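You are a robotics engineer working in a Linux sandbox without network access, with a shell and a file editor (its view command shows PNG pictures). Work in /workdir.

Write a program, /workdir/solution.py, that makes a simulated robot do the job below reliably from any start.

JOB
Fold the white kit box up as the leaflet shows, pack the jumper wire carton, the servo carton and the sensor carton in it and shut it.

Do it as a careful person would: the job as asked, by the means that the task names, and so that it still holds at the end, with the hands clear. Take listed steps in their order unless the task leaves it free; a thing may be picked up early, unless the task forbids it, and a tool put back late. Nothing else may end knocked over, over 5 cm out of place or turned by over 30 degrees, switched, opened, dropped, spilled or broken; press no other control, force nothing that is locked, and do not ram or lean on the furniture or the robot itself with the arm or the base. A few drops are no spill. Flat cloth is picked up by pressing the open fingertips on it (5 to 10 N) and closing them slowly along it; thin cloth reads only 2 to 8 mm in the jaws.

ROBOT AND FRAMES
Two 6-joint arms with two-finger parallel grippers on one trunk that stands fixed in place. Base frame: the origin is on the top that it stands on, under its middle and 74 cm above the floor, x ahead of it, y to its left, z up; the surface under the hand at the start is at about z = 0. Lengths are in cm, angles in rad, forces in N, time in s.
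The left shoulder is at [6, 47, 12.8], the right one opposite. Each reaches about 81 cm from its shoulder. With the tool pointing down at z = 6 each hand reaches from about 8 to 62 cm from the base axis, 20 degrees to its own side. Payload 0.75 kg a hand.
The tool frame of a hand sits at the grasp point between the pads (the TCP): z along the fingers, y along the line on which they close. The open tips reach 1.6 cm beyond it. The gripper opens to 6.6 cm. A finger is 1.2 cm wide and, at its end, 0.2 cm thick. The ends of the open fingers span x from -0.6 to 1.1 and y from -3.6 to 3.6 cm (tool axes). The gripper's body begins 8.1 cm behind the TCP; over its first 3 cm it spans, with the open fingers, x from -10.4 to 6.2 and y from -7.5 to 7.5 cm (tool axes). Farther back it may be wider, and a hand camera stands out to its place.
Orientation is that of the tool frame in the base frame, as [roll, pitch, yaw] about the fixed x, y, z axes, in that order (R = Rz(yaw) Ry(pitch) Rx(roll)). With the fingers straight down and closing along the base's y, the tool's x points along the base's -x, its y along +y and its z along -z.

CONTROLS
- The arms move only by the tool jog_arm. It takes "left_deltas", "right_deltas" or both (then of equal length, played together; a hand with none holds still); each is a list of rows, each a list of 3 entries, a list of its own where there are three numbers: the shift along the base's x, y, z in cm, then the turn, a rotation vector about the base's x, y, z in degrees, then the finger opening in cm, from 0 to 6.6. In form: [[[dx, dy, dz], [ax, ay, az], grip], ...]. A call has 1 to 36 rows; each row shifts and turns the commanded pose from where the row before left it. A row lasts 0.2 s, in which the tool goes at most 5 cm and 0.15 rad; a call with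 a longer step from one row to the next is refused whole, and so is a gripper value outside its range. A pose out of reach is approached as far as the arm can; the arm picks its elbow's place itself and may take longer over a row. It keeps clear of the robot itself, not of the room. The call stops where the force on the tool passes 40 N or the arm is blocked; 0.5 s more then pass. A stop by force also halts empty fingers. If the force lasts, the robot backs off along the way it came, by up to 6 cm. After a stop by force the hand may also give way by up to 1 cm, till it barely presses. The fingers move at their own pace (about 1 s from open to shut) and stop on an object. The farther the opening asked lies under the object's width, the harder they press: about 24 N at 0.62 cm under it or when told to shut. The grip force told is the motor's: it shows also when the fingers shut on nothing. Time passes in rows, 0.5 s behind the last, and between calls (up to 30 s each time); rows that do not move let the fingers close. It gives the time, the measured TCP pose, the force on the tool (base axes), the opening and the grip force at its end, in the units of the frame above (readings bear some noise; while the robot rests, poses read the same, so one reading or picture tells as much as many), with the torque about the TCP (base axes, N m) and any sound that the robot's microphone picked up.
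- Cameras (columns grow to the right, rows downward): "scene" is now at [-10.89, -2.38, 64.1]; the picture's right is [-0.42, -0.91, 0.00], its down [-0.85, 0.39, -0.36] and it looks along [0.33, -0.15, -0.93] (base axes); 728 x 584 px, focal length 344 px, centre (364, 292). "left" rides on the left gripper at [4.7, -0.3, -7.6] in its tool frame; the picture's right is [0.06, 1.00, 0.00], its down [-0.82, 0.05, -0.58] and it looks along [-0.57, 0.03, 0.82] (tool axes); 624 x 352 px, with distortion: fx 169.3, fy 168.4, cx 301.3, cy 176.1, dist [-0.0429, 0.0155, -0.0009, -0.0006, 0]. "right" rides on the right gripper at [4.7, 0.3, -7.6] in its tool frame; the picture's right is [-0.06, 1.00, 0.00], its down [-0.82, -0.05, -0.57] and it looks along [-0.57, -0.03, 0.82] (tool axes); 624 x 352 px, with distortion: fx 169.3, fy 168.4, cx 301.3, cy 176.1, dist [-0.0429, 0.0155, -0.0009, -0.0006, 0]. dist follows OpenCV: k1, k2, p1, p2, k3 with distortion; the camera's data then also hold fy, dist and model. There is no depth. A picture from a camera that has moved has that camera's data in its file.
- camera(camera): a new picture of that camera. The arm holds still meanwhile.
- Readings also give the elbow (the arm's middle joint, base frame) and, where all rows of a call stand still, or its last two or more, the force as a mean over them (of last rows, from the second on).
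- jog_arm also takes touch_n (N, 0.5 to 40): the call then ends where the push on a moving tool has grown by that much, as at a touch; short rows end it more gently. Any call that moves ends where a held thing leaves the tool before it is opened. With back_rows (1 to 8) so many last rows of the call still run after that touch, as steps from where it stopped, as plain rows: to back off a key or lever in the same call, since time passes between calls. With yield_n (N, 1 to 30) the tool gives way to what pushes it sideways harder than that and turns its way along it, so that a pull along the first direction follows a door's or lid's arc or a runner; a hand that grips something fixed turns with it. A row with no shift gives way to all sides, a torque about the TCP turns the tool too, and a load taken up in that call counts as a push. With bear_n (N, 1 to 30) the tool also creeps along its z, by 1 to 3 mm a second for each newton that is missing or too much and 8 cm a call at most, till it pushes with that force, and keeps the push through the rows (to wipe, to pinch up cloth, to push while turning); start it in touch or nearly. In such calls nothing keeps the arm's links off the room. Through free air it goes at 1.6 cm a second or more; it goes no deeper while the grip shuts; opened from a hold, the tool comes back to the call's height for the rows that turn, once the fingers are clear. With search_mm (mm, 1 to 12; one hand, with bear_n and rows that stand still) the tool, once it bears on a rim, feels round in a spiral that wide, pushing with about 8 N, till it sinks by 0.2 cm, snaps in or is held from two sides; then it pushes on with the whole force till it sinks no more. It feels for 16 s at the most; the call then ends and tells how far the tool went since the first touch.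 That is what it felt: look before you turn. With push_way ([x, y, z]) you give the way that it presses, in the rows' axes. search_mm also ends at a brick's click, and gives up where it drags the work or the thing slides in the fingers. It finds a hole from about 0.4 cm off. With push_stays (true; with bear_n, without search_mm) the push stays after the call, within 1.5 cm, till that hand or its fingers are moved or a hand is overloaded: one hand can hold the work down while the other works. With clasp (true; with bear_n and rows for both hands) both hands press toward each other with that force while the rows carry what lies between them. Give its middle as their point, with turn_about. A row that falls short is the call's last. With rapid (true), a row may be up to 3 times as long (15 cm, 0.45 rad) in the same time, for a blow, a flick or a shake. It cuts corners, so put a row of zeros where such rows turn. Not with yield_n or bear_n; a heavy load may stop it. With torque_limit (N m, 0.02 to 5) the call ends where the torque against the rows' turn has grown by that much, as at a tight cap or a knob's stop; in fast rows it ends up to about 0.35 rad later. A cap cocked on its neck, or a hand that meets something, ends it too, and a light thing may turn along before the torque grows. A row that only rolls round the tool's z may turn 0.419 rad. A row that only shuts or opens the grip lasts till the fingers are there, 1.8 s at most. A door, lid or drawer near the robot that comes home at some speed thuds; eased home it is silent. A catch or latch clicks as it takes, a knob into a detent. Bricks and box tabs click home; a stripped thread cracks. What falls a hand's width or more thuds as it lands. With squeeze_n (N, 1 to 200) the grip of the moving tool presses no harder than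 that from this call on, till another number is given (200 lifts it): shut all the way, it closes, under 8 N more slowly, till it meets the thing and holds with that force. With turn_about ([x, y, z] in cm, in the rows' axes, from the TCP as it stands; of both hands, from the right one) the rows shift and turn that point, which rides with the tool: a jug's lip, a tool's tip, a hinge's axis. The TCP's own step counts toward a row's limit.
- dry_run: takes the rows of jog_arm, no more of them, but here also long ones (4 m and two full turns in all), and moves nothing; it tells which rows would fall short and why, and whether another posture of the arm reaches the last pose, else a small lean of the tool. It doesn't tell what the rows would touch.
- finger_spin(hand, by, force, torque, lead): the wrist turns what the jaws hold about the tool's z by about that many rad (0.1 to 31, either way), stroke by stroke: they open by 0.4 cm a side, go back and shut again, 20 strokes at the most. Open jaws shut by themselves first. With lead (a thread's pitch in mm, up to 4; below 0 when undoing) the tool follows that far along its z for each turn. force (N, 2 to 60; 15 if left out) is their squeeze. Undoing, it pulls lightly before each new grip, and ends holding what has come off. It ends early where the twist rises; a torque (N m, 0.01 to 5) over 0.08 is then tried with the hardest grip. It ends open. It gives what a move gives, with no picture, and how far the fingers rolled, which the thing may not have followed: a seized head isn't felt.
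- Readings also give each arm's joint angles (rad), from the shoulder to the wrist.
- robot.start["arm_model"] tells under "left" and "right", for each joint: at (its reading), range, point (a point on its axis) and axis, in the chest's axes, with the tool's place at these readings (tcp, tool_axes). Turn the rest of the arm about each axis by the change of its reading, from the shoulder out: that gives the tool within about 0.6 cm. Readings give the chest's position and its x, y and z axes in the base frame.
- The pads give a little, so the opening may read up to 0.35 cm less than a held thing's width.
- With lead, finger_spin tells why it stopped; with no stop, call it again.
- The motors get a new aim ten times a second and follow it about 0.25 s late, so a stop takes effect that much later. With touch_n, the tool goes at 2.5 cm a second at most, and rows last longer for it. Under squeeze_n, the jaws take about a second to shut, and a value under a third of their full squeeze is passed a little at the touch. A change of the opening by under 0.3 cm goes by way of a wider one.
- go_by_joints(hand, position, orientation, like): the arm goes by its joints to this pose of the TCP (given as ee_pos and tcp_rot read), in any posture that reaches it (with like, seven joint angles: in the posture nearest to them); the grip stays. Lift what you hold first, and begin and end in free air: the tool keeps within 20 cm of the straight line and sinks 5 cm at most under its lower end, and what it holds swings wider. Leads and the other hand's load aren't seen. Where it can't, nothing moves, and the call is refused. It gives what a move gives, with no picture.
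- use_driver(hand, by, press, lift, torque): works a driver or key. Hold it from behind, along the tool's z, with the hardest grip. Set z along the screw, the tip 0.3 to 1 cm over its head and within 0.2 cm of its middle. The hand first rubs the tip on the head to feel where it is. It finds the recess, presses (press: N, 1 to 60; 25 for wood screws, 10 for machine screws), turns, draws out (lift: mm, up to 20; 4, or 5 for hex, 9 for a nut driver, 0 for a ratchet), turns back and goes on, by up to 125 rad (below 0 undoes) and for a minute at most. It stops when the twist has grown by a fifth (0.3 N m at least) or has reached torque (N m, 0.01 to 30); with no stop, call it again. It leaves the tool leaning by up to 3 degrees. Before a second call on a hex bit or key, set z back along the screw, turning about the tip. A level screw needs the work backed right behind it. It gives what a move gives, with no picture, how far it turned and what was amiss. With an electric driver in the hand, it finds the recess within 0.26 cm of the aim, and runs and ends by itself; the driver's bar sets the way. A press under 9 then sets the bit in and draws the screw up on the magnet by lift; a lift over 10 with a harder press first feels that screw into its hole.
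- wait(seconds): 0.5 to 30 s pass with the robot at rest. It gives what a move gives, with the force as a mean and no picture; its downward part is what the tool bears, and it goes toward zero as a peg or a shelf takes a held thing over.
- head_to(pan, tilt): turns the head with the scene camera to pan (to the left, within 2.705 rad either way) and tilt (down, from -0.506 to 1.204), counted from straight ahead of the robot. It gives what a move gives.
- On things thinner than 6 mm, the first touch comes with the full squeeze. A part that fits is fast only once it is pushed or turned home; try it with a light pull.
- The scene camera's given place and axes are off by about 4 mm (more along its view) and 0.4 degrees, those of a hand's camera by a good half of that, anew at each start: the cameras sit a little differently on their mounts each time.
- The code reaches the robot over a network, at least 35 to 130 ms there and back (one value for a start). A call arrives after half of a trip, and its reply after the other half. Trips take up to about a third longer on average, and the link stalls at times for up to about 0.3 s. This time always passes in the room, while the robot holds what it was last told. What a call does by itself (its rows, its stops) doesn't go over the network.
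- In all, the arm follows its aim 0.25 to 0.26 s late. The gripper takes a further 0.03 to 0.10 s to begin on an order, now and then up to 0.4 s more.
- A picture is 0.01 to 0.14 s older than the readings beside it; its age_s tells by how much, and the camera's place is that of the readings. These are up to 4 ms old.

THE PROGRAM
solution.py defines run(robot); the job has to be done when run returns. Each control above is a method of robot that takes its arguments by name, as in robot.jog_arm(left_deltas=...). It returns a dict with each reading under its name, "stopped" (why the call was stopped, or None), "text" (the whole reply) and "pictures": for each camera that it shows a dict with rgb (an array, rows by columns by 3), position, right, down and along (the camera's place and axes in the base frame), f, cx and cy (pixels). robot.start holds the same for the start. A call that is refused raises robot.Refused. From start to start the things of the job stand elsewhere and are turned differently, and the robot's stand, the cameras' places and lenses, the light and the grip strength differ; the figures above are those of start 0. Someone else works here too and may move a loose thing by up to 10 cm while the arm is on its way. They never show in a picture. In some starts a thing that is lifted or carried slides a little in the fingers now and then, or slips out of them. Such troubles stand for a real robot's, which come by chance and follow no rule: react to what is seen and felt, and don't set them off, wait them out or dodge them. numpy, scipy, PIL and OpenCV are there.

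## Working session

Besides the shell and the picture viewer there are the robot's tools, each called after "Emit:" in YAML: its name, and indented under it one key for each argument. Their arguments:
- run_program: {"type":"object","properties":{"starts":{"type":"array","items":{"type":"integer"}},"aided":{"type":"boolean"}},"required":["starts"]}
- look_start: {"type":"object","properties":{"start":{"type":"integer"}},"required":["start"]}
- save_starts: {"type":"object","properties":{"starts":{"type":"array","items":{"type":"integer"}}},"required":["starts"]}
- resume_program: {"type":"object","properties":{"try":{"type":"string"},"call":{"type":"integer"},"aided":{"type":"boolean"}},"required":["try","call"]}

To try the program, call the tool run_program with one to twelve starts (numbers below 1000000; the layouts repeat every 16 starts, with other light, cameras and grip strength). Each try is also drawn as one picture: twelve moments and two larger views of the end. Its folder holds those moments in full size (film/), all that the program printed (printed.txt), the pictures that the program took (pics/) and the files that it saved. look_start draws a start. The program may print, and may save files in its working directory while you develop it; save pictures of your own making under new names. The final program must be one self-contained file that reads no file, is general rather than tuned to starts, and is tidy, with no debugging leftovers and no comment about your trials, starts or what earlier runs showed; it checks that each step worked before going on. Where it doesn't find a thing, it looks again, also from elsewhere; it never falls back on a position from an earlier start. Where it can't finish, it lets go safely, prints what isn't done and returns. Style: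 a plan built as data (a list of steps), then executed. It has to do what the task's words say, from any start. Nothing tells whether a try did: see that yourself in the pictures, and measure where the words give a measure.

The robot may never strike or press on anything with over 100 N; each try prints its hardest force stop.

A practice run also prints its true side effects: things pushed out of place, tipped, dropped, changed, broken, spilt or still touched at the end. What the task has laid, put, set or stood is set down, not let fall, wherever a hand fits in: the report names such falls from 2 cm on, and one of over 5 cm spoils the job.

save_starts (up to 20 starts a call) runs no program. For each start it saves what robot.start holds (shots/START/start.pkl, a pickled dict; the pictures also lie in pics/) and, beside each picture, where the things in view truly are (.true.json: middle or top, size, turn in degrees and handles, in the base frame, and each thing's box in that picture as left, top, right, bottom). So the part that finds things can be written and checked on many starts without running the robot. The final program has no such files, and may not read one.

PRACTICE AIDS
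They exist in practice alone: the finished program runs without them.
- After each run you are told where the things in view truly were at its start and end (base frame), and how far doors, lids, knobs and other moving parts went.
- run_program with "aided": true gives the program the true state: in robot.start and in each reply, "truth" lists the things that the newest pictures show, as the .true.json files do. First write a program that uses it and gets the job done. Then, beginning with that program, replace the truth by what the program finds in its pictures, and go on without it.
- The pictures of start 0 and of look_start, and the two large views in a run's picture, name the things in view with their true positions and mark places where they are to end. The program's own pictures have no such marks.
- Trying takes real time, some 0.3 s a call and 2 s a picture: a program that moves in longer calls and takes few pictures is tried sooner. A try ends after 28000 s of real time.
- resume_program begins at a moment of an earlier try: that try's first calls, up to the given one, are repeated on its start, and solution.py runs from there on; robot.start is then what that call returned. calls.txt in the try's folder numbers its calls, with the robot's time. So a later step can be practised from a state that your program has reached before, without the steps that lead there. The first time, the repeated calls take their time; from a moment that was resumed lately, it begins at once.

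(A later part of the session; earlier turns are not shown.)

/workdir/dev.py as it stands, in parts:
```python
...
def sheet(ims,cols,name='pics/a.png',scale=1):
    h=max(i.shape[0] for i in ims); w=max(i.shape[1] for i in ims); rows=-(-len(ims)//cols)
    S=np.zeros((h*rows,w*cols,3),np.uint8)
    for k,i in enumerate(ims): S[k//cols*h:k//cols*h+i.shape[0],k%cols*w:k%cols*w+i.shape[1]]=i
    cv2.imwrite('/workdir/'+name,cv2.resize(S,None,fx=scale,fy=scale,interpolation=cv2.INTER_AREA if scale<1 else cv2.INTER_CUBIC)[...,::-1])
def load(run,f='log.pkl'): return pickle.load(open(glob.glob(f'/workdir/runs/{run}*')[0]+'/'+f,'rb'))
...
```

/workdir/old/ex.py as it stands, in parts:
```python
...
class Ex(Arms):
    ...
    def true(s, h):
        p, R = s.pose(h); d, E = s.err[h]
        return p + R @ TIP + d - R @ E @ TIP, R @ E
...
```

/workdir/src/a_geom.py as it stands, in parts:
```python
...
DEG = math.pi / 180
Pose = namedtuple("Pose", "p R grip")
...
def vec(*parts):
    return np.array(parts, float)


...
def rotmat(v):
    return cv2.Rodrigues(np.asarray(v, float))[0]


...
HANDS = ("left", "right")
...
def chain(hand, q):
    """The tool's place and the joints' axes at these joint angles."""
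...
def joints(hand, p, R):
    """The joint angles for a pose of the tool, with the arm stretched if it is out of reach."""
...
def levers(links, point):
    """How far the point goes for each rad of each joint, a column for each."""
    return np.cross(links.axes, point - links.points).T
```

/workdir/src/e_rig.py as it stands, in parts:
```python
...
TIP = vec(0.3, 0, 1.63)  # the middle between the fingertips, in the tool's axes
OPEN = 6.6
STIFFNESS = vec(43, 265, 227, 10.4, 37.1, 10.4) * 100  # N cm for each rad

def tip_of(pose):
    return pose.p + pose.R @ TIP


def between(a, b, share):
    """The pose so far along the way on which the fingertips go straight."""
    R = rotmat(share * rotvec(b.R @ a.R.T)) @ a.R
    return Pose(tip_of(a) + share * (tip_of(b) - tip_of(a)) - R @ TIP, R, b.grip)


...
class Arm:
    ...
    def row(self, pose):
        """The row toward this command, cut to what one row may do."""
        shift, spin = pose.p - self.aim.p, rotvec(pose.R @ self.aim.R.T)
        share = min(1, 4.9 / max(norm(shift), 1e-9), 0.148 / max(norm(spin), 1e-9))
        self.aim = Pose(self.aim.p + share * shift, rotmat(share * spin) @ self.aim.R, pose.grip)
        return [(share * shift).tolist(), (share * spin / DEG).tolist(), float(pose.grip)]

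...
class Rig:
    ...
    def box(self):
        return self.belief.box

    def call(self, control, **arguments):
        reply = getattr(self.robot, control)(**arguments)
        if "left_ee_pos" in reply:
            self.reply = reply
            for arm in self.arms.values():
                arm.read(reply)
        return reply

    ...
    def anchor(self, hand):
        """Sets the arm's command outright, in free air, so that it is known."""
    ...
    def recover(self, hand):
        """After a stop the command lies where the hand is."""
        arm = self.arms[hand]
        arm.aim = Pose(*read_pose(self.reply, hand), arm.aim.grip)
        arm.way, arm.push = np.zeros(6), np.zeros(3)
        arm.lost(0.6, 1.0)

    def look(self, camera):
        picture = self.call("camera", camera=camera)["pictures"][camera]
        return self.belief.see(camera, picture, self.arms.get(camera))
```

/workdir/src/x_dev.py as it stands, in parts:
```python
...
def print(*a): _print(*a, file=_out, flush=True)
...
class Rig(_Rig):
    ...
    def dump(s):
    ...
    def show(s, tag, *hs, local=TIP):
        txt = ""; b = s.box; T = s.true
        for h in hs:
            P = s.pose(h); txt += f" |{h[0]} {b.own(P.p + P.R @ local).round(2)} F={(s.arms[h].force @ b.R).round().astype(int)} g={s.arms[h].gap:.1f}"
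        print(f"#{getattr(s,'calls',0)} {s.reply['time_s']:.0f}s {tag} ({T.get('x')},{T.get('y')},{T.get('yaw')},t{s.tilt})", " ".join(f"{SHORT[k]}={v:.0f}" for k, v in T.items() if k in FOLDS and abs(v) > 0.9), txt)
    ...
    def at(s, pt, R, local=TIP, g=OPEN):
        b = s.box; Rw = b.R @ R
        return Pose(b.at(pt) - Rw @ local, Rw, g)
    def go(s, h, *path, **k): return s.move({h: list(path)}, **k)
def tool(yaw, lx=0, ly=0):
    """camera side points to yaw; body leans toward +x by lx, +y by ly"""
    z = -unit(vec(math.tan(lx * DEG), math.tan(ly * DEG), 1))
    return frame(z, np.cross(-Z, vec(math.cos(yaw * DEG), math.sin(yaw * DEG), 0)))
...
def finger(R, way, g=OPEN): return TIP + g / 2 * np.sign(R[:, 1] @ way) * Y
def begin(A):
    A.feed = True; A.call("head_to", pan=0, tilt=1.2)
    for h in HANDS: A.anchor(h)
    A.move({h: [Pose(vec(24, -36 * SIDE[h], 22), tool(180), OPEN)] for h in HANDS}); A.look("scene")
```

```bash
cd /workdir && cat > exp/e3.py <<'E'
def experiment(A):
    inw = -A.box.R @ X
    for lean, F in ((8, 3), (20, 3), (8, 7), (20, 7), (40, 5), (55, 5)):
        T = tool(90, lean, 0); loc = finger(T, X); print("lean", lean, F)
        A.go("left", A.at((14.7, 0, 2), T, loc)); A.look("left")
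        A.go("left", A.at((14.7, 0, 0.05), T, loc), step=0.4, free=False); A.show("down", "left", local=loc)
        A.go("left", A.at((14.2, 0, 0.1), T, loc), step=0.15, push={"left": F * inw}); A.show("in", "left", local=loc)
        for z in (0.35, 0.7, 1.2):
            A.go("left", A.at((14.2 - z * z / 10, 0, z), T, loc), step=0.1, push={"left": F * inw}); A.show(f"up {z}", "left", local=loc)
        if A.true["right side"] > 5: break
        A.go("left", A.at((14.2, 0, 2), T, loc), step=0.5, free=False)
    A.look("left")
    if A.true["right side"] > 3:
        for a in (30, 50, 70, 90, 100, 110):
            r = 4.3; A.go("left", A.at((9.15 + r * math.cos(a * DEG) + 0.15 * math.sin(a * DEG), 0, 0.15 + r * math.sin(a * DEG) - 0.15 * math.cos(a * DEG)), T, loc), step=0.5, free=False); A.show(f"arc {a}", "left", "right", local=loc)
        A.go("left", A.at((13, 0, 5), T, loc), step=0.5); A.show("off", "left", local=loc)
        A.call("wait", seconds=5); A.show("later"); A.look("left")
E
./mk e3
```

```text
(no output)
```

Emit:
resume_program:
  try: "012_start7"
  call: 15
  aided: true

```text
start 7: the program ran to its end; ended at 126 s after 52 calls; force stops 0; side effects: pack box is still touched; picture: runs/013_start7/film.png
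truly, at the start (base frame, cm): white kit box middle [17.9, 11.6, 0.2], turned 4.0 degrees; jumper wire carton middle [17.7, -15.2, 0.9], turned -75.0 degrees; white kit box inside top [17.9, 11.8, 0.3], turned 4.0 degrees; servo carton middle [28.2, -17.9, 1.0], turned 138.0 degrees; sensor carton middle [1.0, -11.7, 1.0], turned 171.0 degrees; white kit box right side middle [29.6, 12.4, 0.2], turned to 0.0 degrees (shut 90.0, open 0.0); box leaflet middle [52.1, 13.6, 13.3], turned -103.0 degrees; white kit box right front ear middle [30.4, 1.2, 0.2], turned to -0.0 degrees (shut 90.0, open 0.0); white kit box right back ear middle [28.9, 23.5, 0.2], turned to 0.0 degrees (shut 90.0, open 0.0); white kit box front wall middle [18.7, 0.4, 0.2], turned to -0.0 degrees (shut 90.0, open 0.0); white kit box wall top middle [18.9, -2.5, 0.2], turned to -0.0 degrees (shut 90.0, open 0.0); white kit box inner wall middle [19.1, -5.3, 0.2], turned to -0.0 degrees (shut 90.0, open 0.0); white kit box back wall middle [17.2, 22.8, 0.2], turned to -0.0 degrees (shut 90.0, open 0.0); white kit box right lid wing middle [27.1, 34.5, 0.2], turned to 0.0 degrees (shut 90.0, open 0.0); white kit box left side middle [6.2, 10.8, 0.2], turned to 0.0 degrees (shut 90.0, open 0.0); white kit box left front ear middle [7.0, -0.4, 0.2], turned to -0.0 degrees (shut 90.0, open 0.0)
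truly, at the end (base frame, cm): white kit box middle [12.9, 10.4, 0.2], turned 11.0 degrees; jumper wire carton middle [17.7, -15.2, 0.9], turned -75.0 degrees; white kit box inside top [12.8, 10.5, 0.3], turned 11.0 degrees; servo carton middle [28.2, -17.9, 1.0], turned 138.0 degrees; sensor carton middle [1.0, -11.7, 1.0], turned 171.0 degrees; white kit box front wall middle [15.0, -0.7, 0.2], turned to 0.7 degrees (shut 90.0, open 0.0); white kit box right side middle [24.4, 12.6, 0.2], turned to 0.2 degrees (shut 90.0, open 0.0); white kit box wall top middle [15.5, -3.5, 0.2], turned to -0.1 degrees (shut 90.0, open 0.0); white kit box right front ear middle [26.5, 1.5, 0.2], turned to 0.4 degrees (shut 90.0, open 0.0); white kit box inner wall middle [16.0, -6.3, 0.3], turned to -0.0 degrees (shut 90.0, open 0.0); white kit box right back ear middle [22.3, 23.5, 0.2], turned to 0.3 degrees (shut 90.0, open 0.0); white kit box left side middle [1.4, 8.2, 0.2], turned to 0.4 degrees (shut 90.0, open 0.0); white kit box back wall middle [10.8, 21.4, 0.2], turned to 0.0 degrees (shut 90.0, open 0.0); white kit box left front ear middle [3.5, -2.9, 0.2], turned to 0.3 degrees (shut 90.0, open 0.0); white kit box left back ear middle [-0.7, 19.2, 0.2], turned to 0.4 degrees (shut 90.0, open 0.0); white kit box right lid wing middle [19.2, 34.2, 0.2], turned to 0.1 degrees (shut 90.0, open 0.0)
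truly, parts that move: white kit box right side turns from 90 (shut) to 0 (open) degrees: 0 at the start, 0 to 11.1 on the way, 0.2 at the end; white kit box right front ear turns from 90 (shut) to 0 (open) degrees: -0 at the start, -0 to 0.4 on the way, 0.4 at the end; white kit box right back ear turns from 90 (shut) to 0 (open) degrees: 0 at the start, 0 to 0.3 on the way, 0.3 at the end; white kit box front wall turns from 90 (shut) to 0 (open) degrees: -0 at the start, -0 to 0.9 on the way, 0.7 at the end; white kit box wall top turns from 90 (shut) to 0 (open) degrees: -0 at the start, -0.1 to -0 on the way, -0.1 at the end; white kit box inner wall turns from 90 (shut) to 0 (open) degrees: -0 at the start, -0 to -0 on the way, -0 at the end; white kit box back wall turns from 90 (shut) to 0 (open) degrees: -0 at the start, -0 to -0 on the way, 0 at the end; white kit box right lid wing turns from 90 (shut) to 0 (open) degrees: 0 at the start, 0 to 0.1 on the way, 0.1 at the end
```

```bash
cd /workdir && ./last
```

```text
== /workdir/runs/013_start7
resumed 17.8 17.8
lean 8 3
#18 21s down (17.9,11.6,4.0,t0)   |l [14.81 -0.45  0.67] F=[ 4 -5 12] g=6.6
#19 23s in (17.9,11.6,4.0,t0)   |l [13.36 -0.89  0.42] F=[ 14 -12  12] g=6.6
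#20 26s up 0.35 (17.9,11.6,4.0,t0)   |l [12.7  -0.97  0.62] F=[  8 -13   3] g=6.6
#21 31s up 0.7 (17.9,11.6,4.0,t0)   |l [12.41 -0.95  0.96] F=[ 1 -3 -2] g=6.6
#22 36s up 1.2 (17.9,11.6,4.0,t0)   |l [12.25 -1.02  1.26] F=[ 2 -4 -4] g=6.6
lean 20 3
#26 40s down (17.9,11.6,4.0,t0)   |l [14.72  0.09  0.07] F=[-3  7  6] g=6.6
#27 41s in (17.7,11.6,4.0,t0)   |l [14.24 -0.16  0.06] F=[ 22 -11  -1] g=6.6
#28 43s up 0.35 (17.5,11.7,4.0,t0)   |l [14.18 -0.16  0.07] F=[20 -9 -5] g=6.6
#29 45s up 0.7 (17.0,11.7,5.0,t0)   |l [13.08 -0.79  0.45] F=[  7 -11  -4] g=6.6
#30 48s up 1.2 (17.0,11.7,5.0,t0)   |l [12.34 -0.62  0.89] F=[  8 -13  -4] g=6.6
lean 8 7
#34 52s down (17.0,11.7,5.0,t0)   |l [14.89 -0.26  0.62] F=[ 2 -1 12] g=6.6
#35 54s in (17.0,11.7,5.0,t0)   |l [11.72 -1.36  0.34] F=[ 20 -11  12] g=6.6
#36 61s up 0.35 (16.9,11.7,5.0,t0)   |l [10.77 -1.92  0.74] F=[ 14 -23   6] g=6.6
#38 70s up 0.7 (16.6,11.7,5.0,t0)   |l [10.46 -1.83  1.1 ] F=[ 2 -8 -2] g=6.6
#40 80s up 1.2 (16.5,11.7,5.0,t0)   |l [ 9.74 -1.7   1.51] F=[  3 -13   0] g=6.6
lean 20 7
#44 85s down (16.6,11.7,5.0,t0)   |l [14.59  0.09  0.05] F=[ 5 -5 10] g=6.5
#45 86s in (15.7,11.5,5.0,t0)   |l [14.15 -0.13  0.1 ] F=[27 -5 -3] g=6.6
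#46 88s up 0.35 (14.1,11.1,6.0,t0) S+=2  |l [14.12 -0.67  0.48] F=[20 -3 -4] g=6.6
#47 90s up 0.7 (13.8,10.9,6.0,t0)   |l [10.42 -1.29  0.95] F=[  8 -11  -2] g=6.6
#49 99s up 1.2 (13.8,10.9,6.0,t0)   |l [10.04 -1.38  1.47] F=[ 0 -1 -5] g=6.6
lean 40 5
#53 105s down (14.1,10.9,6.0,t0)   |l [14.57  0.24  0.13] F=[2 0 8] g=6.6
#54 106s in (13.9,10.9,7.0,t0)   |l [14.23 -0.13  0.19] F=[27 -8 -4] g=6.6
#55 107s up 0.35 (13.4,10.7,8.0,t0) S+=2  |l [14.2  -0.24  0.48] F=[23 -8 -3] g=6.6
#56 109s up 0.7 (13.0,10.6,9.0,t0) S+=7  |l [14.1  -0.21  0.89] F=[24 -9 -4] g=6.6
#57 110s up 1.2 (12.5,10.4,10.0,t0) S+=11  |l [14.08 -0.11  1.26] F=[23 -9 -4] g=6.6
#59 112s arc 30 (12.6,10.4,11.0,t0)   |l [12.56  0.11  2.06] F=[  7 -12  -4] g=6.6 |r [ 3.69 -1.17  1.82] F=[-7 -1 13] g=0.0
#60 113s arc 50 (12.7,10.4,11.0,t0)   |l [11.77  0.35  3.2 ] F=[  6 -11  -4] g=6.6 |r [ 3.72 -1.16  1.83] F=[-7 -1 12] g=0.0
#61 114s arc 70 (12.7,10.4,11.0,t0)   |l [10.67  0.22  4.05] F=[  8 -12  -3] g=6.6 |r [ 3.74 -1.17  1.83] F=[-7 -2 14] g=0.0
#62 115s arc 90 (12.8,10.4,11.0,t0)   |l [9.2  0.2  4.35] F=[  7 -12  -2] g=6.6 |r [ 3.66 -1.15  1.83] F=[-6 -1 14] g=0.0
#63 116s arc 100 (12.8,10.4,11.0,t0)   |l [8.57 0.22 4.31] F=[  7 -13  -2] g=6.6 |r [ 3.66 -1.16  1.81] F=[-7 -2 13] g=0.0
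#64 117s arc 110 (12.8,10.4,11.0,t0)   |l [7.82 0.23 4.14] F=[  8 -12  -3] g=6.6 |r [ 3.67 -1.16  1.81] F=[-7 -1 14] g=0.0
#65 120s off (12.8,10.4,11.0,t0)   |l [12.94  0.24  4.9 ] F=[-9 11  0] g=6.6
#66 126s later (12.9,10.4,11.0,t0)  
```

```bash
cd /workdir && ls runs/013_start7/film; python3 - <<'E'
from dev import *
H=load('013','state.pkl')
for t,d in H[::4]: print(t,d['belief']['x'][17:29],d['arms']['right']['q']/DEG)
f=sorted(glob.glob('runs/013_start7/film/*.png'))
sheet([cv2.imread(f[i])[...,::-1] for i in (2,4,9,10)],2,scale=.8)
E
```

```text
00_0s.png
01_14s.png
02_19s.png
03_35s.png
04_48s.png
05_61s.png
06_68s.png
07_83s.png
08_97s.png
09_109s.png
10_115s.png
11_126s.png
5.3 [0. 0. 0. 0. 0. 0. 0. 0. 0. 0. 0. 0.] [ 31.18 -28.66 118.88   0.08  89.87  31.27]
10.2 [ 0.    0.    0.    0.    0.    0.   -0.03  1.12 -0.14 -1.53  1.07 -0.65] [72.58 24.55 95.22 27.36 27.63 49.94]
15.4 [-0.34 -0.74  0.47  2.45 -1.25  0.94 -0.18  1.09 -0.44 -1.59  1.59 -0.51] [72.69 24.68 95.05 27.06 27.57 50.23]
19.2 [-0.44 -0.48  0.43  2.56 -1.31  0.78 -0.18  1.09 -0.43 -1.59  1.59 -0.49] [72.74 28.61 97.45 31.66 22.82 43.53]
26.4 [-0.41 -0.37  0.41  2.69 -1.34  0.78 -0.19  1.08 -0.42 -1.59  1.59 -0.52] [72.74 28.68 97.32 31.64 22.99 43.14]
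38.1 [-0.41 -0.37  0.41  2.69 -1.34  0.78 -0.19  1.08 -0.42 -1.59  1.59 -0.52] [72.77 28.7  97.31 31.57 22.94 43.28]
42.7 [-0.45 -0.41  0.47  2.74 -1.35  0.76 -0.19  1.08 -0.42 -1.59  1.59 -0.52] [73.05 28.67 97.33 31.7  23.   43.35]
50.8 [-0.45 -0.41  0.47  2.74 -1.35  0.76 -0.19  1.08 -0.42 -1.59  1.59 -0.52] [73.28 28.62 97.58 32.46 22.62 43.02]
60.8 [-0.45 -0.41  0.46  2.72 -1.32  0.7  -0.18  1.08 -0.41 -1.58  1.58 -0.48] [73.44 28.61 97.64 32.27 22.47 41.63]
83.2 [-0.45 -0.41  0.46  2.72 -1.32  0.7  -0.18  1.08 -0.41 -1.58  1.58 -0.48] [73.74 28.49 97.82 32.67 22.56 42.55]
88.0 [-0.47 -0.42  0.48  2.75 -1.32  0.67 -0.18  1.08 -0.41 -1.58  1.58 -0.48] [74.25 28.41 97.87 32.75 22.9  42.8 ]
102.7 [-0.47 -0.42  0.48  2.75 -1.32  0.67 -0.18  1.08 -0.41 -1.58  1.58 -0.48] [73.79 28.52 97.77 32.76 22.81 42.4 ]
107.3 [-0.46 -0.36  0.43  2.77 -1.3   0.67 -0.18  1.07 -0.41 -1.58  1.58 -0.47] [73.98 28.44 97.88 32.97 22.75 42.44]
111.6 [-0.5  -0.41  0.52  2.81 -1.36  0.67 -0.19  1.08 -0.42 -1.59  1.59 -0.52] [74.   28.43 97.9  32.85 22.69 42.66]
116.4 [-0.5  -0.41  0.52  2.81 -1.36  0.67 -0.19  1.08 -0.42 -1.59  1.59 -0.52] [73.85 28.48 97.83 32.69 22.65 42.72]
```

View /workdir/pics/a.png

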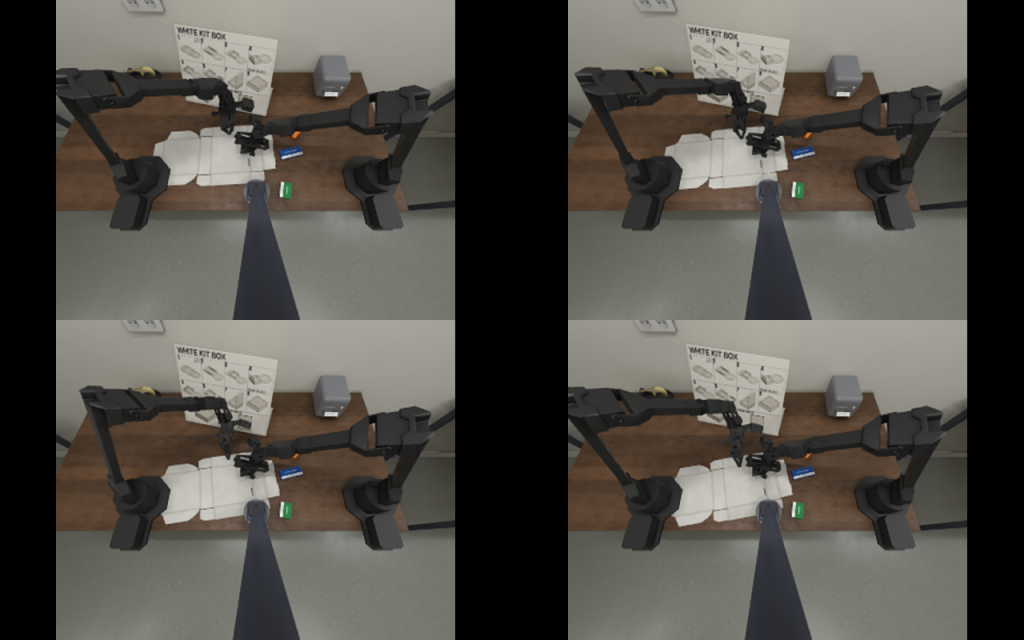

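```bash
cd /workdir && cat > t2.py <<'E'
from dev import *
for s in (11,12,4):
    R=load(f'011_start{s}','rec.pkl')
    for h in HANDS:
        E=[e for e in R if e['h']==h]; out=[]
        for j in range(3):
            A=[];b=[]
            for e in E:
                if abs(e['way'][j])>.99 and (e['q'][j]-e['begun'][j])*e['way'][j]>.3*DEG:
                    L=chain(h,e['q']); lv=levers(L,L.p); A.append([-e['way'][j],1,lv[2,j]/40]); b.append([(e['q'][j]-e['cmd'][j])/DEG,e['F']@lv[:,j]/100])
            A=np.array(A);b=np.array(b); c=np.linalg.lstsq(A,b,rcond=None)[0]; out.append(f"tau={c[:,1]} sd {np.std(b-A@c,0)[1]:.2f} Kp={c[0,1]/c[0,0]/DEG:.0f}")
        print(s,h[0],' | '.join(out))
H=load('013','state.pkl')
for t,d in H[16:22]+H[38:52]:
    a=d['arms']['left']; L=chain('left',a['q']); lv=levers(L,L.p); dq=(joints('left',*a['aim'][:2])-a['q'])/DEG
    print(t,dq,-a['force']@lv[:,:3]/100,a['force'], (-a['force']@lv[:,:3]/100/dq[:3]/DEG).round())
E
python3 t2.py
```

```text
11 l tau=[0.25 0.04 0.  ] sd 0.85 Kp=90 | tau=[-0.24 -0.49 -1.01] sd 1.02 Kp=-15 | tau=[3.91 0.78 0.63] sd 1.05 Kp=411
11 r tau=[ 0.31 -0.12  0.  ] sd 0.74 Kp=84 | tau=[ 0.28 -0.15 -0.78] sd 1.02 Kp=22 | tau=[2.81 0.25 0.25] sd 0.86 Kp=394
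12 l tau=[ 0.32 -0.04  0.  ] sd 0.69 Kp=110 | tau=[-0.25  0.78  0.43] sd 1.00 Kp=-16 | tau=[ 4.04 -0.25 -0.54] sd 1.06 Kp=442
12 r tau=[ 0.24 -0.09  0.  ] sd 0.79 Kp=63 | tau=[ 0.07 -0.07 -0.47] sd 1.13 Kp=5 | tau=[3.3  1.05 1.08] sd 0.97 Kp=441
4 l tau=[0.39 0.01 0.  ] sd 0.70 Kp=95 | tau=[-0.15 -1.23 -2.1 ] sd 1.17 Kp=-10 | tau=[3.6  1.11 1.2 ] sd 0.92 Kp=443
4 r tau=[ 0.18 -0.09  0.  ] sd 0.81 Kp=53 | tau=[-0.18  0.06 -0.28] sd 0.98 Kp=-12 | tau=[3.8  1.07 1.03] sd 1.04 Kp=433
26.4 [ 0.42 -0.77  0.5  -1.25  0.87 -2.11] [0.5  2.96 6.17] [  9.  -12.3   3.4] [  68. -221.  709.]
30.8 [-0.1  -1.48 -0.1  -0.54  0.41 -1.42] [-0.23 -0.68  0.42] [ 1.  -2.7 -2.3] [ 134.   26. -238.]
35.5 [-0.33 -1.89 -0.23 -0.14  0.13 -0.15] [-0.22 -1.08  0.63] [ 1.8 -4.  -3.6] [  38.   33. -155.]
37.1 [-0.05 -2.28 -0.66 -0.32  0.07  0.14] [-0.3  -3.17 -2.06] [-1.   0.2 -7.5] [329.  80. 178.]
38.1 [-0.14 -0.1  -0.91  0.33  0.66 -0.09] [-0.86 -1.   -4.5 ] [-9.9 10.4  0.5] [361. 567. 282.]
38.1 [-0.14 -0.1  -0.91  0.33  0.66 -0.09] [-0.86 -1.   -4.5 ] [-9.9 10.4  0.5] [361. 567. 282.]
85.1 [-0.01 -0.    0.02 -0.01 -0.14 -0.13] [0.77 4.6  4.29] [ 5.1 -4.2  9.7] [  -6733. -127542.    9929.]
86.3 [ 3.3  -1.87  0.12  3.24  0.99 -0.03] [8.85 0.59 5.82] [27.2 -2.2 -3.4] [ 154.  -18. 2711.]
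88.0 [ 2.85 -2.1   0.51  1.88  0.32  0.17] [ 6.71 -0.43  3.56] [19.8 -1.1 -4.3] [135.  12. 398.]
90.0 [ 0.51 -1.96  0.08 -0.36  0.02  0.07] [1.7  0.4  4.06] [ 9.1 -9.8 -2.1] [ 190.  -12. 3028.]
98.8 [ 0.16 -2.   -0.79 -0.14 -0.12 -0.18] [-0.04 -1.9  -0.62] [ 0.5 -1.4 -5.2] [-14.  55.  45.]
101.2 [-0.05 -2.13 -0.36 -0.21 -0.43 -0.08] [-0.76 -3.08 -2.39] [-2.7  0.9 -7.3] [834.  83. 383.]
102.7 [-0.02  0.2  -1.05  0.32  0.31 -0.28] [-1.93 -1.16 -4.62] [-12.   10.2   0.1] [4809. -336.  251.]
102.7 [-0.02  0.2  -1.05  0.32  0.31 -0.28] [-1.93 -1.16 -4.62] [-12.   10.2   0.1] [4809. -336.  251.]
104.6 [ 0.49 -0.1   0.26  0.08 -0.81 -0.3 ] [0.79 3.03 1.59] [2.  0.5 7.5] [   92. -1749.   352.]
106.1 [ 2.94 -2.05  0.4   2.47  0.18 -0.09] [8.57 0.87 6.61] [28.1 -5.1 -3.5] [167. -24. 950.]
107.3 [ 2.49 -2.04  0.4   1.79  0.26  0.26] [7.36 0.77 5.73] [24.1 -4.5 -2.8] [169. -22. 812.]
108.6 [ 2.49 -1.93  0.42  2.05  0.08  0.05] [7.72 0.23 5.95] [25.6 -5.3 -4.4] [177.  -7. 816.]
110.0 [ 2.43 -2.09  0.4   2.07  0.15  0.07] [7.18 0.26 5.58] [23.8 -4.9 -3.8] [169.  -7. 799.]
110.0 [ 2.43 -2.09  0.4   2.07  0.15  0.07] [7.18 0.26 5.58] [23.8 -4.9 -3.8] [169.  -7. 799.]
```

```bash
cd /workdir && cat > exp/e4.py <<'E'
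def experiment(A):
    begin(A); rec = []; rng = np.random.default_rng(0); h = "right"; a = A.arms[h]
    for p, T in ((vec(33, -6, 0), tool(180, 0, -20)), (vec(38, -24, 0), tool(200, -30, 10))):
        P = Pose(p - T @ TIP, T, 0)
        A.go(h, P._replace(p=P.p + 8 * Z)); A.go(h, P._replace(p=P.p + Z)); A.go(h, P._replace(p=P.p - 0.3 * Z), step=.3, free=False)
        c = a.aim
        for k in range(26):
            d = vec(*rng.uniform(-1, 1, 2), -rng.uniform(0.3, 1.6)) if k > 5 else vec(0, 0, -0.3 * k)
            Q = Pose(c.p + d, rotmat(rng.uniform(-1, 1, 3) * .04 * (k > 5)) @ c.R, 0)
            r = A.call("jog_arm", right_deltas=[a.row(between(a.aim, Q, .5)), a.row(Q)])
            if r["stopped"]: A.recover(h); break
            rec.append(dict(cmd=joints(h, a.aim.p, a.aim.R), q=a.q, W=np.r_[r["right_ft_force"], r["right_ft_torque"]], k=k))
        A.go(h, P._replace(p=P.p + 8 * Z)); A.anchor(h)
    pickle.dump(rec, open("rec.pkl", "wb"))
E
./mk e4
```

```text
(no output)
```

Emit:
run_program:
  starts: [7]
  aided: true

```text
start 7: the program ran to its end; ended at 31 s after 25 calls; force stops 2, the hardest at 47 N; side effects: none; picture: runs/014_start7/film.png
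truly, at the start (base frame, cm): white kit box middle [17.9, 11.6, 0.2], turned 4.0 degrees; jumper wire carton middle [17.7, -15.2, 0.9], turned -75.0 degrees; white kit box inside top [17.9, 11.8, 0.3], turned 4.0 degrees; servo carton middle [28.2, -17.9, 1.0], turned 138.0 degrees; sensor carton middle [1.0, -11.7, 1.0], turned 171.0 degrees; white kit box right side middle [29.6, 12.4, 0.2], turned to 0.0 degrees (shut 90.0, open 0.0); box leaflet middle [52.1, 13.6, 13.3], turned -103.0 degrees; white kit box right front ear middle [30.4, 1.2, 0.2], turned to -0.0 degrees (shut 90.0, open 0.0); white kit box right back ear middle [28.9, 23.5, 0.2], turned to 0.0 degrees (shut 90.0, open 0.0); white kit box front wall middle [18.7, 0.4, 0.2], turned to -0.0 degrees (shut 90.0, open 0.0); white kit box wall top middle [18.9, -2.5, 0.2], turned to -0.0 degrees (shut 90.0, open 0.0); white kit box inner wall middle [19.1, -5.3, 0.2], turned to -0.0 degrees (shut 90.0, open 0.0); white kit box back wall middle [17.2, 22.8, 0.2], turned to -0.0 degrees (shut 90.0, open 0.0); white kit box right lid wing middle [27.1, 34.5, 0.2], turned to 0.0 degrees (shut 90.0, open 0.0); white kit box left side middle [6.2, 10.8, 0.2], turned to 0.0 degrees (shut 90.0, open 0.0); white kit box left front ear middle [7.0, -0.4, 0.2], turned to -0.0 degrees (shut 90.0, open 0.0)
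truly, at the end (base frame, cm): white kit box middle [17.9, 11.6, 0.2], turned 4.0 degrees; jumper wire carton middle [17.7, -15.2, 0.9], turned -75.0 degrees; white kit box inside top [17.9, 11.8, 0.3], turned 4.0 degrees; servo carton middle [28.2, -17.9, 1.0], turned 138.0 degrees; sensor carton middle [1.0, -11.7, 1.0], turned 171.0 degrees; label printer power button middle [48.1, -40.2, 8.3], slid to -0.0 (shut 0.0, open 0.2); white kit box right lid wing middle [27.1, 34.5, 0.2], turned to 0.0 degrees (shut 90.0, open 0.0); label printer middle [56.9, -37.0, 6.5], turned -92.0 degrees; white kit box lid middle [16.5, 33.5, 0.2], turned to 0.0 degrees (shut 90.0, open 0.0); white kit box lid flap middle [15.8, 43.7, 0.2], turned to 0.0 degrees (shut 90.0, open 0.0); white kit box right back ear middle [28.9, 23.5, 0.2], turned to 0.0 degrees (shut 90.0, open 0.0); white kit box back wall middle [17.2, 22.8, 0.2], turned to -0.0 degrees (shut 90.0, open 0.0); white kit box left lid wing middle [5.8, 33.1, 0.2], turned to 0.0 degrees (shut 90.0, open 0.0); white kit box right front ear middle [30.4, 1.2, 0.2], turned to -0.0 degrees (shut 90.0, open 0.0); white kit box inner wall middle [19.1, -5.3, 0.2], turned to -0.0 degrees (shut 90.0, open 0.0); white kit box wall top middle [18.9, -2.5, 0.2], turned to -0.0 degrees (shut 90.0, open 0.0)
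truly, parts that move: white kit box right side turns from 90 (shut) to 0 (open) degrees: 0 at the start, 0 to 0 on the way, 0 at the end; white kit box right front ear turns from 90 (shut) to 0 (open) degrees: -0 at the start, -0 to -0 on the way, -0 at the end; white kit box right back ear turns from 90 (shut) to 0 (open) degrees: 0 at the start, 0 to 0 on the way, 0 at the end; white kit box front wall turns from 90 (shut) to 0 (open) degrees: -0 at the start, -0 to -0 on the way, -0 at the end; white kit box wall top turns from 90 (shut) to 0 (open) degrees: -0 at the start, -0 to -0 on the way, -0 at the end; white kit box inner wall turns from 90 (shut) to 0 (open) degrees: -0 at the start, -0 to -0 on the way, -0 at the end; white kit box back wall turns from 90 (shut) to 0 (open) degrees: -0 at the start, -0 to -0 on the way, -0 at the end; white kit box right lid wing turns from 90 (shut) to 0 (open) degrees: 0 at the start, 0 to 0 on the way, 0 at the end
```

```bash
cd /workdir && ./last; cat > t2.py <<'E'
from dev import *
R=load('014','rec.pkl'); h='right'; D=[];T=[];G=[]
for e in R:
    L=chain(h,e['q']); lv=levers(L,L.p); D.append((e['cmd']-e['q'])/DEG); T.append(-(e['W'][:3]@lv/100+L.axes@e['W'][3:])); G.append(L.p[0]>35.5)
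    if e['k']<8: print(e['k'],tip_of(L),D[-1],T[-1],e['W'][:3])
D=np.array(D);T=np.array(T);G=np.array(G)
for j in range(6):
  for g in (0,1):
    m=G==g; A=np.c_[D[m,j],np.ones(m.sum())]; c=np.linalg.lstsq(A,T[m,j],rcond=None)[0]; print(j,g,m.sum(),'Kp',round(c[0]/DEG),c[1].round(2),'sd',np.std(T[m,j]-A@c).round(2),np.std(T[m,j]).round(2),np.std(D[m,j]).round(2))
E
python3 t2.py
```

```text
== /workdir/runs/014_start7
   ! 16.9 ['stopped in row 2 (right hand): the force on the tool passed its limit at 47 N (the readings are from after the stop); the commanded pose is now the me']
   ! 28.9 ['stopped in row 2 (right hand): the force on the tool passed its limit at 41 N (the readings are from after the stop); the commanded pose is now the me']
0 [32.93 -5.86  0.51] [-0.19  0.74  0.11 -0.21 -0.74 -0.15] [ 0.31  8.33  4.07 -0.34 -0.31  0.07] [-1.  -3.4 19. ]
1 [32.92 -5.86  0.5 ] [-0.2   1.06  0.22 -0.04 -1.14 -0.38] [-0.05 11.18  4.08 -0.46 -1.26  0.04] [-4.9 -7.9 26.5]
2 [32.93 -5.87  0.5 ] [-0.13  1.43  0.22 -0.12 -1.4  -0.34] [ 0.5  11.48  3.21 -0.25 -1.83  0.04] [ -6.1 -11.7  28. ]
3 [32.93 -5.87  0.49] [-0.1   1.86  0.08 -0.18 -1.46 -0.29] [ 0.67 13.78  4.69 -0.44 -1.64 -0.  ] [ -5.7 -11.7  32.9]
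0 [ 37.82 -24.04  -0.05] [-0.31  0.68 -0.42 -0.63 -0.32  0.56] [-0.72  4.07 -1.38 -0.28 -1.99  0.16] [-11.7  -6.6  15.1]
1 [ 37.83 -24.03  -0.06] [-0.33  1.09 -0.32 -0.99 -0.67  0.87] [-1.77  5.66 -0.59 -0.52 -2.19  0.03] [-14.9  -4.5  20.3]
2 [ 37.83 -24.    -0.09] [-0.43  1.45 -0.24 -1.23 -1.04  0.77] [-1.54  8.06 -0.24 -0.33 -2.76  0.09] [-17.3  -7.6  27.6]
3 [ 37.83 -24.    -0.1 ] [-0.41  1.92 -0.19 -1.69 -1.3   1.28] [-2.29  8.89 -0.36 -0.55 -3.27  0.06] [-20.8  -6.9  31.3]
0 0 4 Kp 347 1.28 sd 0.11 0.27 0.04
0 1 4 Kp 376 0.85 sd 0.45 0.56 0.05
1 0 4 Kp 254 5.57 sd 0.57 1.93 0.42
1 1 4 Kp 235 1.41 sd 0.41 1.91 0.46
2 0 4 Kp -355 4.97 sd 0.35 0.53 0.06
2 1 4 Kp 264 0.7 sd 0.17 0.45 0.09
3 0 4 Kp -18 -0.42 sd 0.08 0.08 0.07
3 1 4 Kp 12 -0.18 sd 0.09 0.12 0.38
4 0 4 Kp 115 1.12 sd 0.12 0.59 0.29
4 1 4 Kp 75 -1.46 sd 0.11 0.5 0.37
5 0 4 Kp 7 0.07 sd 0.02 0.03 0.09
5 1 4 Kp -7 0.19 sd 0.04 0.05 0.26
```

```bash
cd /workdir && cat > t2.py <<'E'
from dev import *
L=load('013'); H=load('013','state.pkl')
for e in L[-3:]:
    r=e['r']; d=[d for t,d in H if t==r['time_s']][0]
    for h in HANDS:
        a=d['arms'][h]; C=chain(h,a['q']); lv=levers(C,C.p); W=np.r_[r[h+'_ft_force'],r[h+'_ft_torque']]
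        print(r['time_s'],h,W,'tau',-(W[:3]@lv/100+C.axes@W[3:]),'dq',(joints(h,*a['aim'][:2])-a['q'])/DEG,'q',a['q']/DEG)
E
python3 t2.py
```

```text
102.7 left [-12.    10.2    0.1   -0.04  -0.29   0.06] tau [-1.87 -0.93 -4.38  0.56 -2.48 -0.02] dq [-0.02  0.2  -1.05  0.32  0.31 -0.28] q [ 45.02  33.09  84.86  27.18  91.46 -47.47]
102.7 right [-6.4  -3.4  13.5   0.    0.17  0.19] tau [-3.25  6.82  2.99 -0.69 -0.4   0.05] dq [-1.13  1.    0.03 -1.14 -0.06  0.74] q [73.79 28.52 97.77 32.76 22.81 42.4 ]
110.0 left [23.8  -4.9  -3.8   0.3  -0.32 -0.18] tau [ 7.    0.27  5.59  2.12  3.98 -0.04] dq [ 2.43 -2.09  0.4   2.07  0.15  0.07] q [ 46.1   30.92  91.02  29.87  87.05 -46.33]
110.0 right [-8.6  -3.2  12.5   0.14  0.17  0.03] tau [-4.31  6.37  2.64 -0.92 -0.59 -0.07] dq [-1.48  1.08 -0.01 -0.99 -0.13  0.31] q [74.14 28.44 97.81 32.61 22.88 42.83]
125.8 left [-7.9   5.6  -0.1  -0.12 -0.09  0.15] tau [-1.51 -0.34 -2.66  0.04 -1.49 -0.03] dq [ 0.09 -0.23 -0.68 -0.26 -0.11 -0.32] q [ 46.7   25.36  92.26  30.2   89.19 -42.28]
125.8 right [-4.9  -2.5  12.8   0.06  0.21  0.07] tau [-2.42  6.62  3.23 -0.73 -0.06 -0.06] dq [-1.09  0.99  0.1  -1.01  0.    0.39] q [73.75 28.53 97.7  32.63 22.74 42.75]
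```

```bash
cd /workdir && sed -i 's/STIFFNESS = vec(43, 265, 227, 10.4, 37.1, 10.4)/STIFFNESS = vec(165, 250, 400, 45, 120, 20)/' src/e_rig.py && cat > exp/e3.py <<'E'
def experiment(A):
    inw = -A.box.R @ X
    def arc(a, r=5.11, d=0.0): return (9.15 + r * math.cos(a * DEG) + d * math.sin(a * DEG), 0, 0.15 + r * math.sin(a * DEG) - d * math.cos(a * DEG))
    for lean, F in ((45, 3), (45, 6), (55, 6), (45, 10)):
        T = tool(90, lean, 0); loc = finger(T, X); print("lean", lean, F)
        A.go("left", A.at((14.7, 0, 2), T, loc)); A.look("left")
        A.go("left", A.at((14.7, 0, 0.1), T, loc), step=0.4, free=False); A.show("down", "left", local=loc)
        A.go("left", A.at((14.2, 0, 0.1), T, loc), step=0.15, push={"left": F * inw}); A.show("in", "left", local=loc)
        for a in (3, 7, 12, 20, 30, 40):
            A.go("left", A.at(arc(a), T, loc), step=0.2, push={"left": F * inw}); A.show(f"up {a}", "left", local=loc)
            if a > 5 and A.true["right side"] < 2: break
        if A.true["right side"] > 5: break
        A.go("left", A.at((14.2, 0, 2), T, loc), step=0.5, free=False)
    A.look("left")
    if A.true["right side"] > 3:
        for a in (45, 60, 75, 90, 100, 110):
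            A.go("left", A.at(arc(a, 4.3, 0.2), T, loc), step=0.5, free=False); A.show(f"arc {a}", "left", local=loc)
        A.go("left", A.at((13, 0, 4), T, loc), step=0.5); A.show("off", "left", local=loc)
        A.call("wait", seconds=5); A.show("later"); A.look("left")
E
./mk e3
```

```text
(no output)
```

```bash
cd /workdir && cp runs/012_start7/state.pkl state.pkl
```

```text
(no output)
```

Emit:
resume_program:
  try: "012_start7"
  call: 15
  aided: true

```text
start 7: the program ran to its end; ended at 64 s after 30 calls; force stops 0; side effects: pack box is still touched; picture: runs/015_start7/film.png
truly, at the start (base frame, cm): white kit box middle [17.9, 11.6, 0.2], turned 4.0 degrees; jumper wire carton middle [17.7, -15.2, 0.9], turned -75.0 degrees; white kit box inside top [17.9, 11.8, 0.3], turned 4.0 degrees; servo carton middle [28.2, -17.9, 1.0], turned 138.0 degrees; sensor carton middle [1.0, -11.7, 1.0], turned 171.0 degrees; white kit box right side middle [29.6, 12.4, 0.2], turned to 0.0 degrees (shut 90.0, open 0.0); box leaflet middle [52.1, 13.6, 13.3], turned -103.0 degrees; white kit box right front ear middle [30.4, 1.2, 0.2], turned to -0.0 degrees (shut 90.0, open 0.0); white kit box right back ear middle [28.9, 23.5, 0.2], turned to 0.0 degrees (shut 90.0, open 0.0); white kit box front wall middle [18.7, 0.4, 0.2], turned to -0.0 degrees (shut 90.0, open 0.0); white kit box wall top middle [18.9, -2.5, 0.2], turned to -0.0 degrees (shut 90.0, open 0.0); white kit box inner wall middle [19.1, -5.3, 0.2], turned to -0.0 degrees (shut 90.0, open 0.0); white kit box back wall middle [17.2, 22.8, 0.2], turned to -0.0 degrees (shut 90.0, open 0.0); white kit box right lid wing middle [27.1, 34.5, 0.2], turned to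 0.0 degrees (shut 90.0, open 0.0); white kit box left side middle [6.2, 10.8, 0.2], turned to 0.0 degrees (shut 90.0, open 0.0); white kit box left front ear middle [7.0, -0.4, 0.2], turned to -0.0 degrees (shut 90.0, open 0.0)
truly, at the end (base frame, cm): white kit box middle [16.2, 11.7, 0.2], turned 12.0 degrees; jumper wire carton middle [17.7, -15.2, 0.9], turned -75.0 degrees; white kit box inside top [16.2, 11.9, 0.3], turned 12.0 degrees; servo carton middle [28.2, -17.9, 1.0], turned 138.0 degrees; sensor carton middle [1.0, -11.7, 1.0], turned 171.0 degrees; white kit box right side middle [27.0, 14.0, 1.9], turned to 43.3 degrees (shut 90.0, open 0.0); white kit box front wall middle [18.5, 0.8, 0.2], turned to 0.2 degrees (shut 90.0, open 0.0); white kit box wall top middle [19.1, -2.1, 0.2], turned to -0.0 degrees (shut 90.0, open 0.0); white kit box inner wall middle [19.7, -4.9, 0.2], turned to -0.0 degrees (shut 90.0, open 0.0); white kit box right front ear middle [29.3, 3.0, 1.9], turned to 0.0 degrees (shut 90.0, open 0.0); white kit box right back ear middle [24.6, 24.9, 1.9], turned to 0.0 degrees (shut 90.0, open 0.0); white kit box left side middle [4.7, 9.3, 0.2], turned to 0.1 degrees (shut 90.0, open 0.0); white kit box left front ear middle [7.1, -1.7, 0.2], turned to 0.0 degrees (shut 90.0, open 0.0); white kit box back wall middle [13.9, 22.7, 0.2], turned to 0.1 degrees (shut 90.0, open 0.0); white kit box left back ear middle [2.4, 20.3, 0.2], turned to 0.0 degrees (shut 90.0, open 0.0); box leaflet middle [52.1, 13.6, 13.3], turned -103.0 degrees
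truly, parts that move: white kit box right side turns from 90 (shut) to 0 (open) degrees: 0 at the start, 0 to 110.4 on the way, 43.3 at the end; white kit box right front ear turns from 90 (shut) to 0 (open) degrees: -0 at the start, -0 to -0 on the way, 0 at the end; white kit box right back ear turns from 90 (shut) to 0 (open) degrees: 0 at the start, 0 to 0 on the way, 0 at the end; white kit box front wall turns from 90 (shut) to 0 (open) degrees: -0 at the start, -0 to 0.2 on the way, 0.2 at the end; white kit box wall top turns from 90 (shut) to 0 (open) degrees: -0 at the start, -0 to -0 on the way, -0 at the end; white kit box inner wall turns from 90 (shut) to 0 (open) degrees: -0 at the start, -0 to -0 on the way, -0 at the end; white kit box back wall turns from 90 (shut) to 0 (open) degrees: -0 at the start, -0 to 0.1 on the way, 0.1 at the end; white kit box right lid wing turns from 90 (shut) to 0 (open) degrees: 0 at the start, 0 to 0 on the way, 0 at the end
```

```bash
cd /workdir && ./last
```

```text
== /workdir/runs/015_start7
resumed 17.8 17.8
lean 45 3
#18 21s down (17.9,11.6,4.0,t0)   |l [14.64  0.2   0.17] F=[3 1 9] g=6.5
#19 22s in (17.9,11.6,4.0,t0)   |l [14.35  0.08  0.17] F=[15 -7 -1] g=6.6
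#20 23s up 3 (17.9,11.6,4.0,t0)   |l [14.33  0.07  0.18] F=[13 -8 -4] g=6.6
#21 25s up 7 (17.9,11.6,4.0,t0) S+=2  |l [14.27  0.11  0.36] F=[10 -4 -4] g=6.6
#22 26s up 12 (17.8,11.6,4.0,t0) S+=5  |l [14.27  0.23  0.57] F=[ 18 -12  -6] g=6.6
#23 28s up 20 (17.6,11.7,5.0,t0) S+=9  |l [14.22  0.08  1.01] F=[ 19 -13  -6] g=6.6
#24 31s up 30 (17.3,11.7,6.0,t0)   |l [13.33 -0.41  2.1 ] F=[ 12 -13  -3] g=6.6
lean 45 6
#28 34s down (17.3,11.7,6.0,t0)   |l [14.77  0.17  0.14] F=[ 6 -6  9] g=6.5
#29 36s in (17.3,11.7,6.0,t0)   |l [14.31  0.12  0.16] F=[ 20 -12   2] g=6.6
#30 37s up 3 (17.3,11.7,6.0,t0)   |l [14.31  0.12  0.22] F=[ 2  5 -6] g=6.6
#31 38s up 7 (17.3,11.7,6.0,t0) S+=3  |l [14.29  0.14  0.37] F=[ 4  3 -5] g=6.6
#32 40s up 12 (17.3,11.7,7.0,t0) S+=5  |l [14.2  -0.03  0.6 ] F=[ 8  1 -8] g=6.6
#33 42s up 20 (17.0,11.7,7.0,t0) S+=11  |l [14.19  0.19  1.12] F=[ 20 -12  -6] g=6.6
#34 44s up 30 (16.8,11.8,9.0,t0) S+=20  |l [13.92 -0.08  1.86] F=[ 20 -11  -6] g=6.6
#35 47s up 40 (16.5,11.8,10.0,t0) S+=32  |l [13.48 -0.06  2.87] F=[ 19 -12  -4] g=6.6
#37 48s arc 45 (16.4,11.8,11.0,t0) S+=31  |l [13.49 -0.04  2.81] F=[ 20 -13  -1] g=6.6
#38 50s arc 60 (16.2,11.8,12.0,t0) S+=42  |l [12.84  0.02  3.63] F=[ 19 -12   0] g=6.6
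#39 51s arc 75 (16.1,11.7,12.0,t0) S+=62  |l [11.62  0.14  4.67] F=[ 17 -11   6] g=6.6
#40 53s arc 90 (16.1,11.7,12.0,t0) S+=81  |l [10.06  0.15  5.17] F=[14 -6 10] g=6.6
#41 54s arc 100 (16.1,11.7,12.0,t0) S+=94  |l [8.74 0.05 5.19] F=[ 8  2 21] g=6.4
#42 56s arc 110 (16.2,11.7,12.0,t0) S+=110  |l [7.3  0.09 4.83] F=[ 1  1 19] g=6.4
#43 59s off (16.2,11.7,12.0,t0) S+=43  |l [13.02  0.11  3.8 ] F=[-9 11  0] g=6.6
#44 64s later (16.2,11.7,12.0,t0) S+=43 
```

```bash
cd /workdir && tail -5 runs/015_start7/calls.txt && cat > exp/e3.py <<'E'
def experiment(A):
    def arc(a, r=5.11, d=0.0): return (9.15 + r * math.cos(a * DEG) + d * math.sin(a * DEG), 0, 0.15 + r * math.sin(a * DEG) - d * math.cos(a * DEG))
    T = tool(90, 45, 0); loc = finger(T, X)
    A.go("left", A.at(arc(110, 6.5), T, loc), step=0.5); A.show("off", "left", local=loc)
    A.call("wait", seconds=5); A.show("later")
    T = tool(90, 40, 0); loc = TIP
    A.go("left", A.at((15, 0, 8), T, loc, 0))
    for top in (100, 120, 135, 150):
        a0 = A.true["right side"]
        A.go("left", A.at(arc(a0 - 15, 7), T, loc, 0), A.at(arc(a0 - 15, 4), T, loc, 0), step=1)
        for a in np.linspace(a0, top, 4):
            A.go("left", A.at(arc(a, 4, 0.4), T, loc, 0), step=0.5, free=False); A.show(f"arc {a:.0f}", "left", local=loc)
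        for a in np.linspace(top, 60, 5)[1:]:
            A.go("left", A.at(arc(a, 4, 0.4), T, loc, 0), step=0.7, free=False); A.show(f" back {a:.0f}", "left", local=loc)
        A.call("wait", seconds=4); A.show("later")
    A.look("left"); A.look("scene")
E
./mk e3
```

```text
41 54.4 s jog_arm
42 55.6 s jog_arm
43 58.6 s jog_arm
44 64.2 s wait
45 64.3 s camera
```

Emit:
resume_program:
  try: "015_start7"
  call: 42
  aided: true

```text
start 7: the program ran to its end; ended at 127 s after 45 calls; force stops 0; side effects: pack box is still touched; picture: runs/016_start7/film.png
truly, at the start (base frame, cm): white kit box middle [17.9, 11.6, 0.2], turned 4.0 degrees; jumper wire carton middle [17.7, -15.2, 0.9], turned -75.0 degrees; white kit box inside top [17.9, 11.8, 0.3], turned 4.0 degrees; servo carton middle [28.2, -17.9, 1.0], turned 138.0 degrees; sensor carton middle [1.0, -11.7, 1.0], turned 171.0 degrees; white kit box right side middle [29.6, 12.4, 0.2], turned to 0.0 degrees (shut 90.0, open 0.0); box leaflet middle [52.1, 13.6, 13.3], turned -103.0 degrees; white kit box right front ear middle [30.4, 1.2, 0.2], turned to -0.0 degrees (shut 90.0, open 0.0); white kit box right back ear middle [28.9, 23.5, 0.2], turned to 0.0 degrees (shut 90.0, open 0.0); white kit box front wall middle [18.7, 0.4, 0.2], turned to -0.0 degrees (shut 90.0, open 0.0); white kit box wall top middle [18.9, -2.5, 0.2], turned to -0.0 degrees (shut 90.0, open 0.0); white kit box inner wall middle [19.1, -5.3, 0.2], turned to -0.0 degrees (shut 90.0, open 0.0); white kit box back wall middle [17.2, 22.8, 0.2], turned to -0.0 degrees (shut 90.0, open 0.0); white kit box right lid wing middle [27.1, 34.5, 0.2], turned to 0.0 degrees (shut 90.0, open 0.0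); white kit box left side middle [6.2, 10.8, 0.2], turned to 0.0 degrees (shut 90.0, open 0.0); white kit box left front ear middle [7.0, -0.4, 0.2], turned to -0.0 degrees (shut 90.0, open 0.0)
truly, at the end (base frame, cm): white kit box middle [16.3, 11.7, 0.2], turned 12.0 degrees; jumper wire carton middle [17.7, -15.2, 0.9], turned -75.0 degrees; white kit box inside top [16.3, 11.9, 0.3], turned 12.0 degrees; servo carton middle [28.2, -17.9, 1.0], turned 138.0 degrees; sensor carton middle [1.0, -11.7, 1.0], turned 171.0 degrees; white kit box right side middle [26.1, 13.8, 2.6], turned to 70.7 degrees (shut 90.0, open 0.0); white kit box front wall middle [18.7, 0.7, 0.2], turned to 0.1 degrees (shut 90.0, open 0.0); white kit box wall top middle [19.3, -2.1, 0.2], turned to -0.0 degrees (shut 90.0, open 0.0); white kit box right front ear middle [28.5, 2.8, 2.5], turned to -0.9 degrees (shut 90.0, open 0.0); white kit box inner wall middle [19.9, -4.9, 0.2], turned to -0.0 degrees (shut 90.0, open 0.0); white kit box right back ear middle [23.8, 24.7, 2.5], turned to -0.9 degrees (shut 90.0, open 0.0); white kit box left side middle [4.9, 9.3, 0.2], turned to 0.1 degrees (shut 90.0, open 0.0); white kit box left front ear middle [7.2, -1.7, 0.2], turned to 0.0 degrees (shut 90.0, open 0.0); white kit box back wall middle [14.0, 22.7, 0.2], turned to 0.0 degrees (shut 90.0, open 0.0); white kit box left back ear middle [2.6, 20.2, 0.2], turned to 0.0 degrees (shut 90.0, open 0.0); box leaflet middle [52.1, 13.6, 13.3], turned -103.0 degrees
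truly, parts that move: white kit box right side turns from 90 (shut) to 0 (open) degrees: 0 at the start, 0 to 136.7 on the way, 70.7 at the end; white kit box right front ear turns from 90 (shut) to 0 (open) degrees: -0 at the start, -3.3 to -0 on the way, -0.9 at the end; white kit box right back ear turns from 90 (shut) to 0 (open) degrees: 0 at the start, -3.2 to 0 on the way, -0.9 at the end; white kit box front wall turns from 90 (shut) to 0 (open) degrees: -0 at the start, -0 to 0.2 on the way, 0.1 at the end; white kit box wall top turns from 90 (shut) to 0 (open) degrees: -0 at the start, -0 to -0 on the way, -0 at the end; white kit box inner wall turns from 90 (shut) to 0 (open) degrees: -0 at the start, -0 to -0 on the way, -0 at the end; white kit box back wall turns from 90 (shut) to 0 (open) degrees: -0 at the start, -0 to 0.1 on the way, 0 at the end; white kit box right lid wing turns from 90 (shut) to 0 (open) degrees: 0 at the start, 0 to 0 on the way, 0 at the end
```

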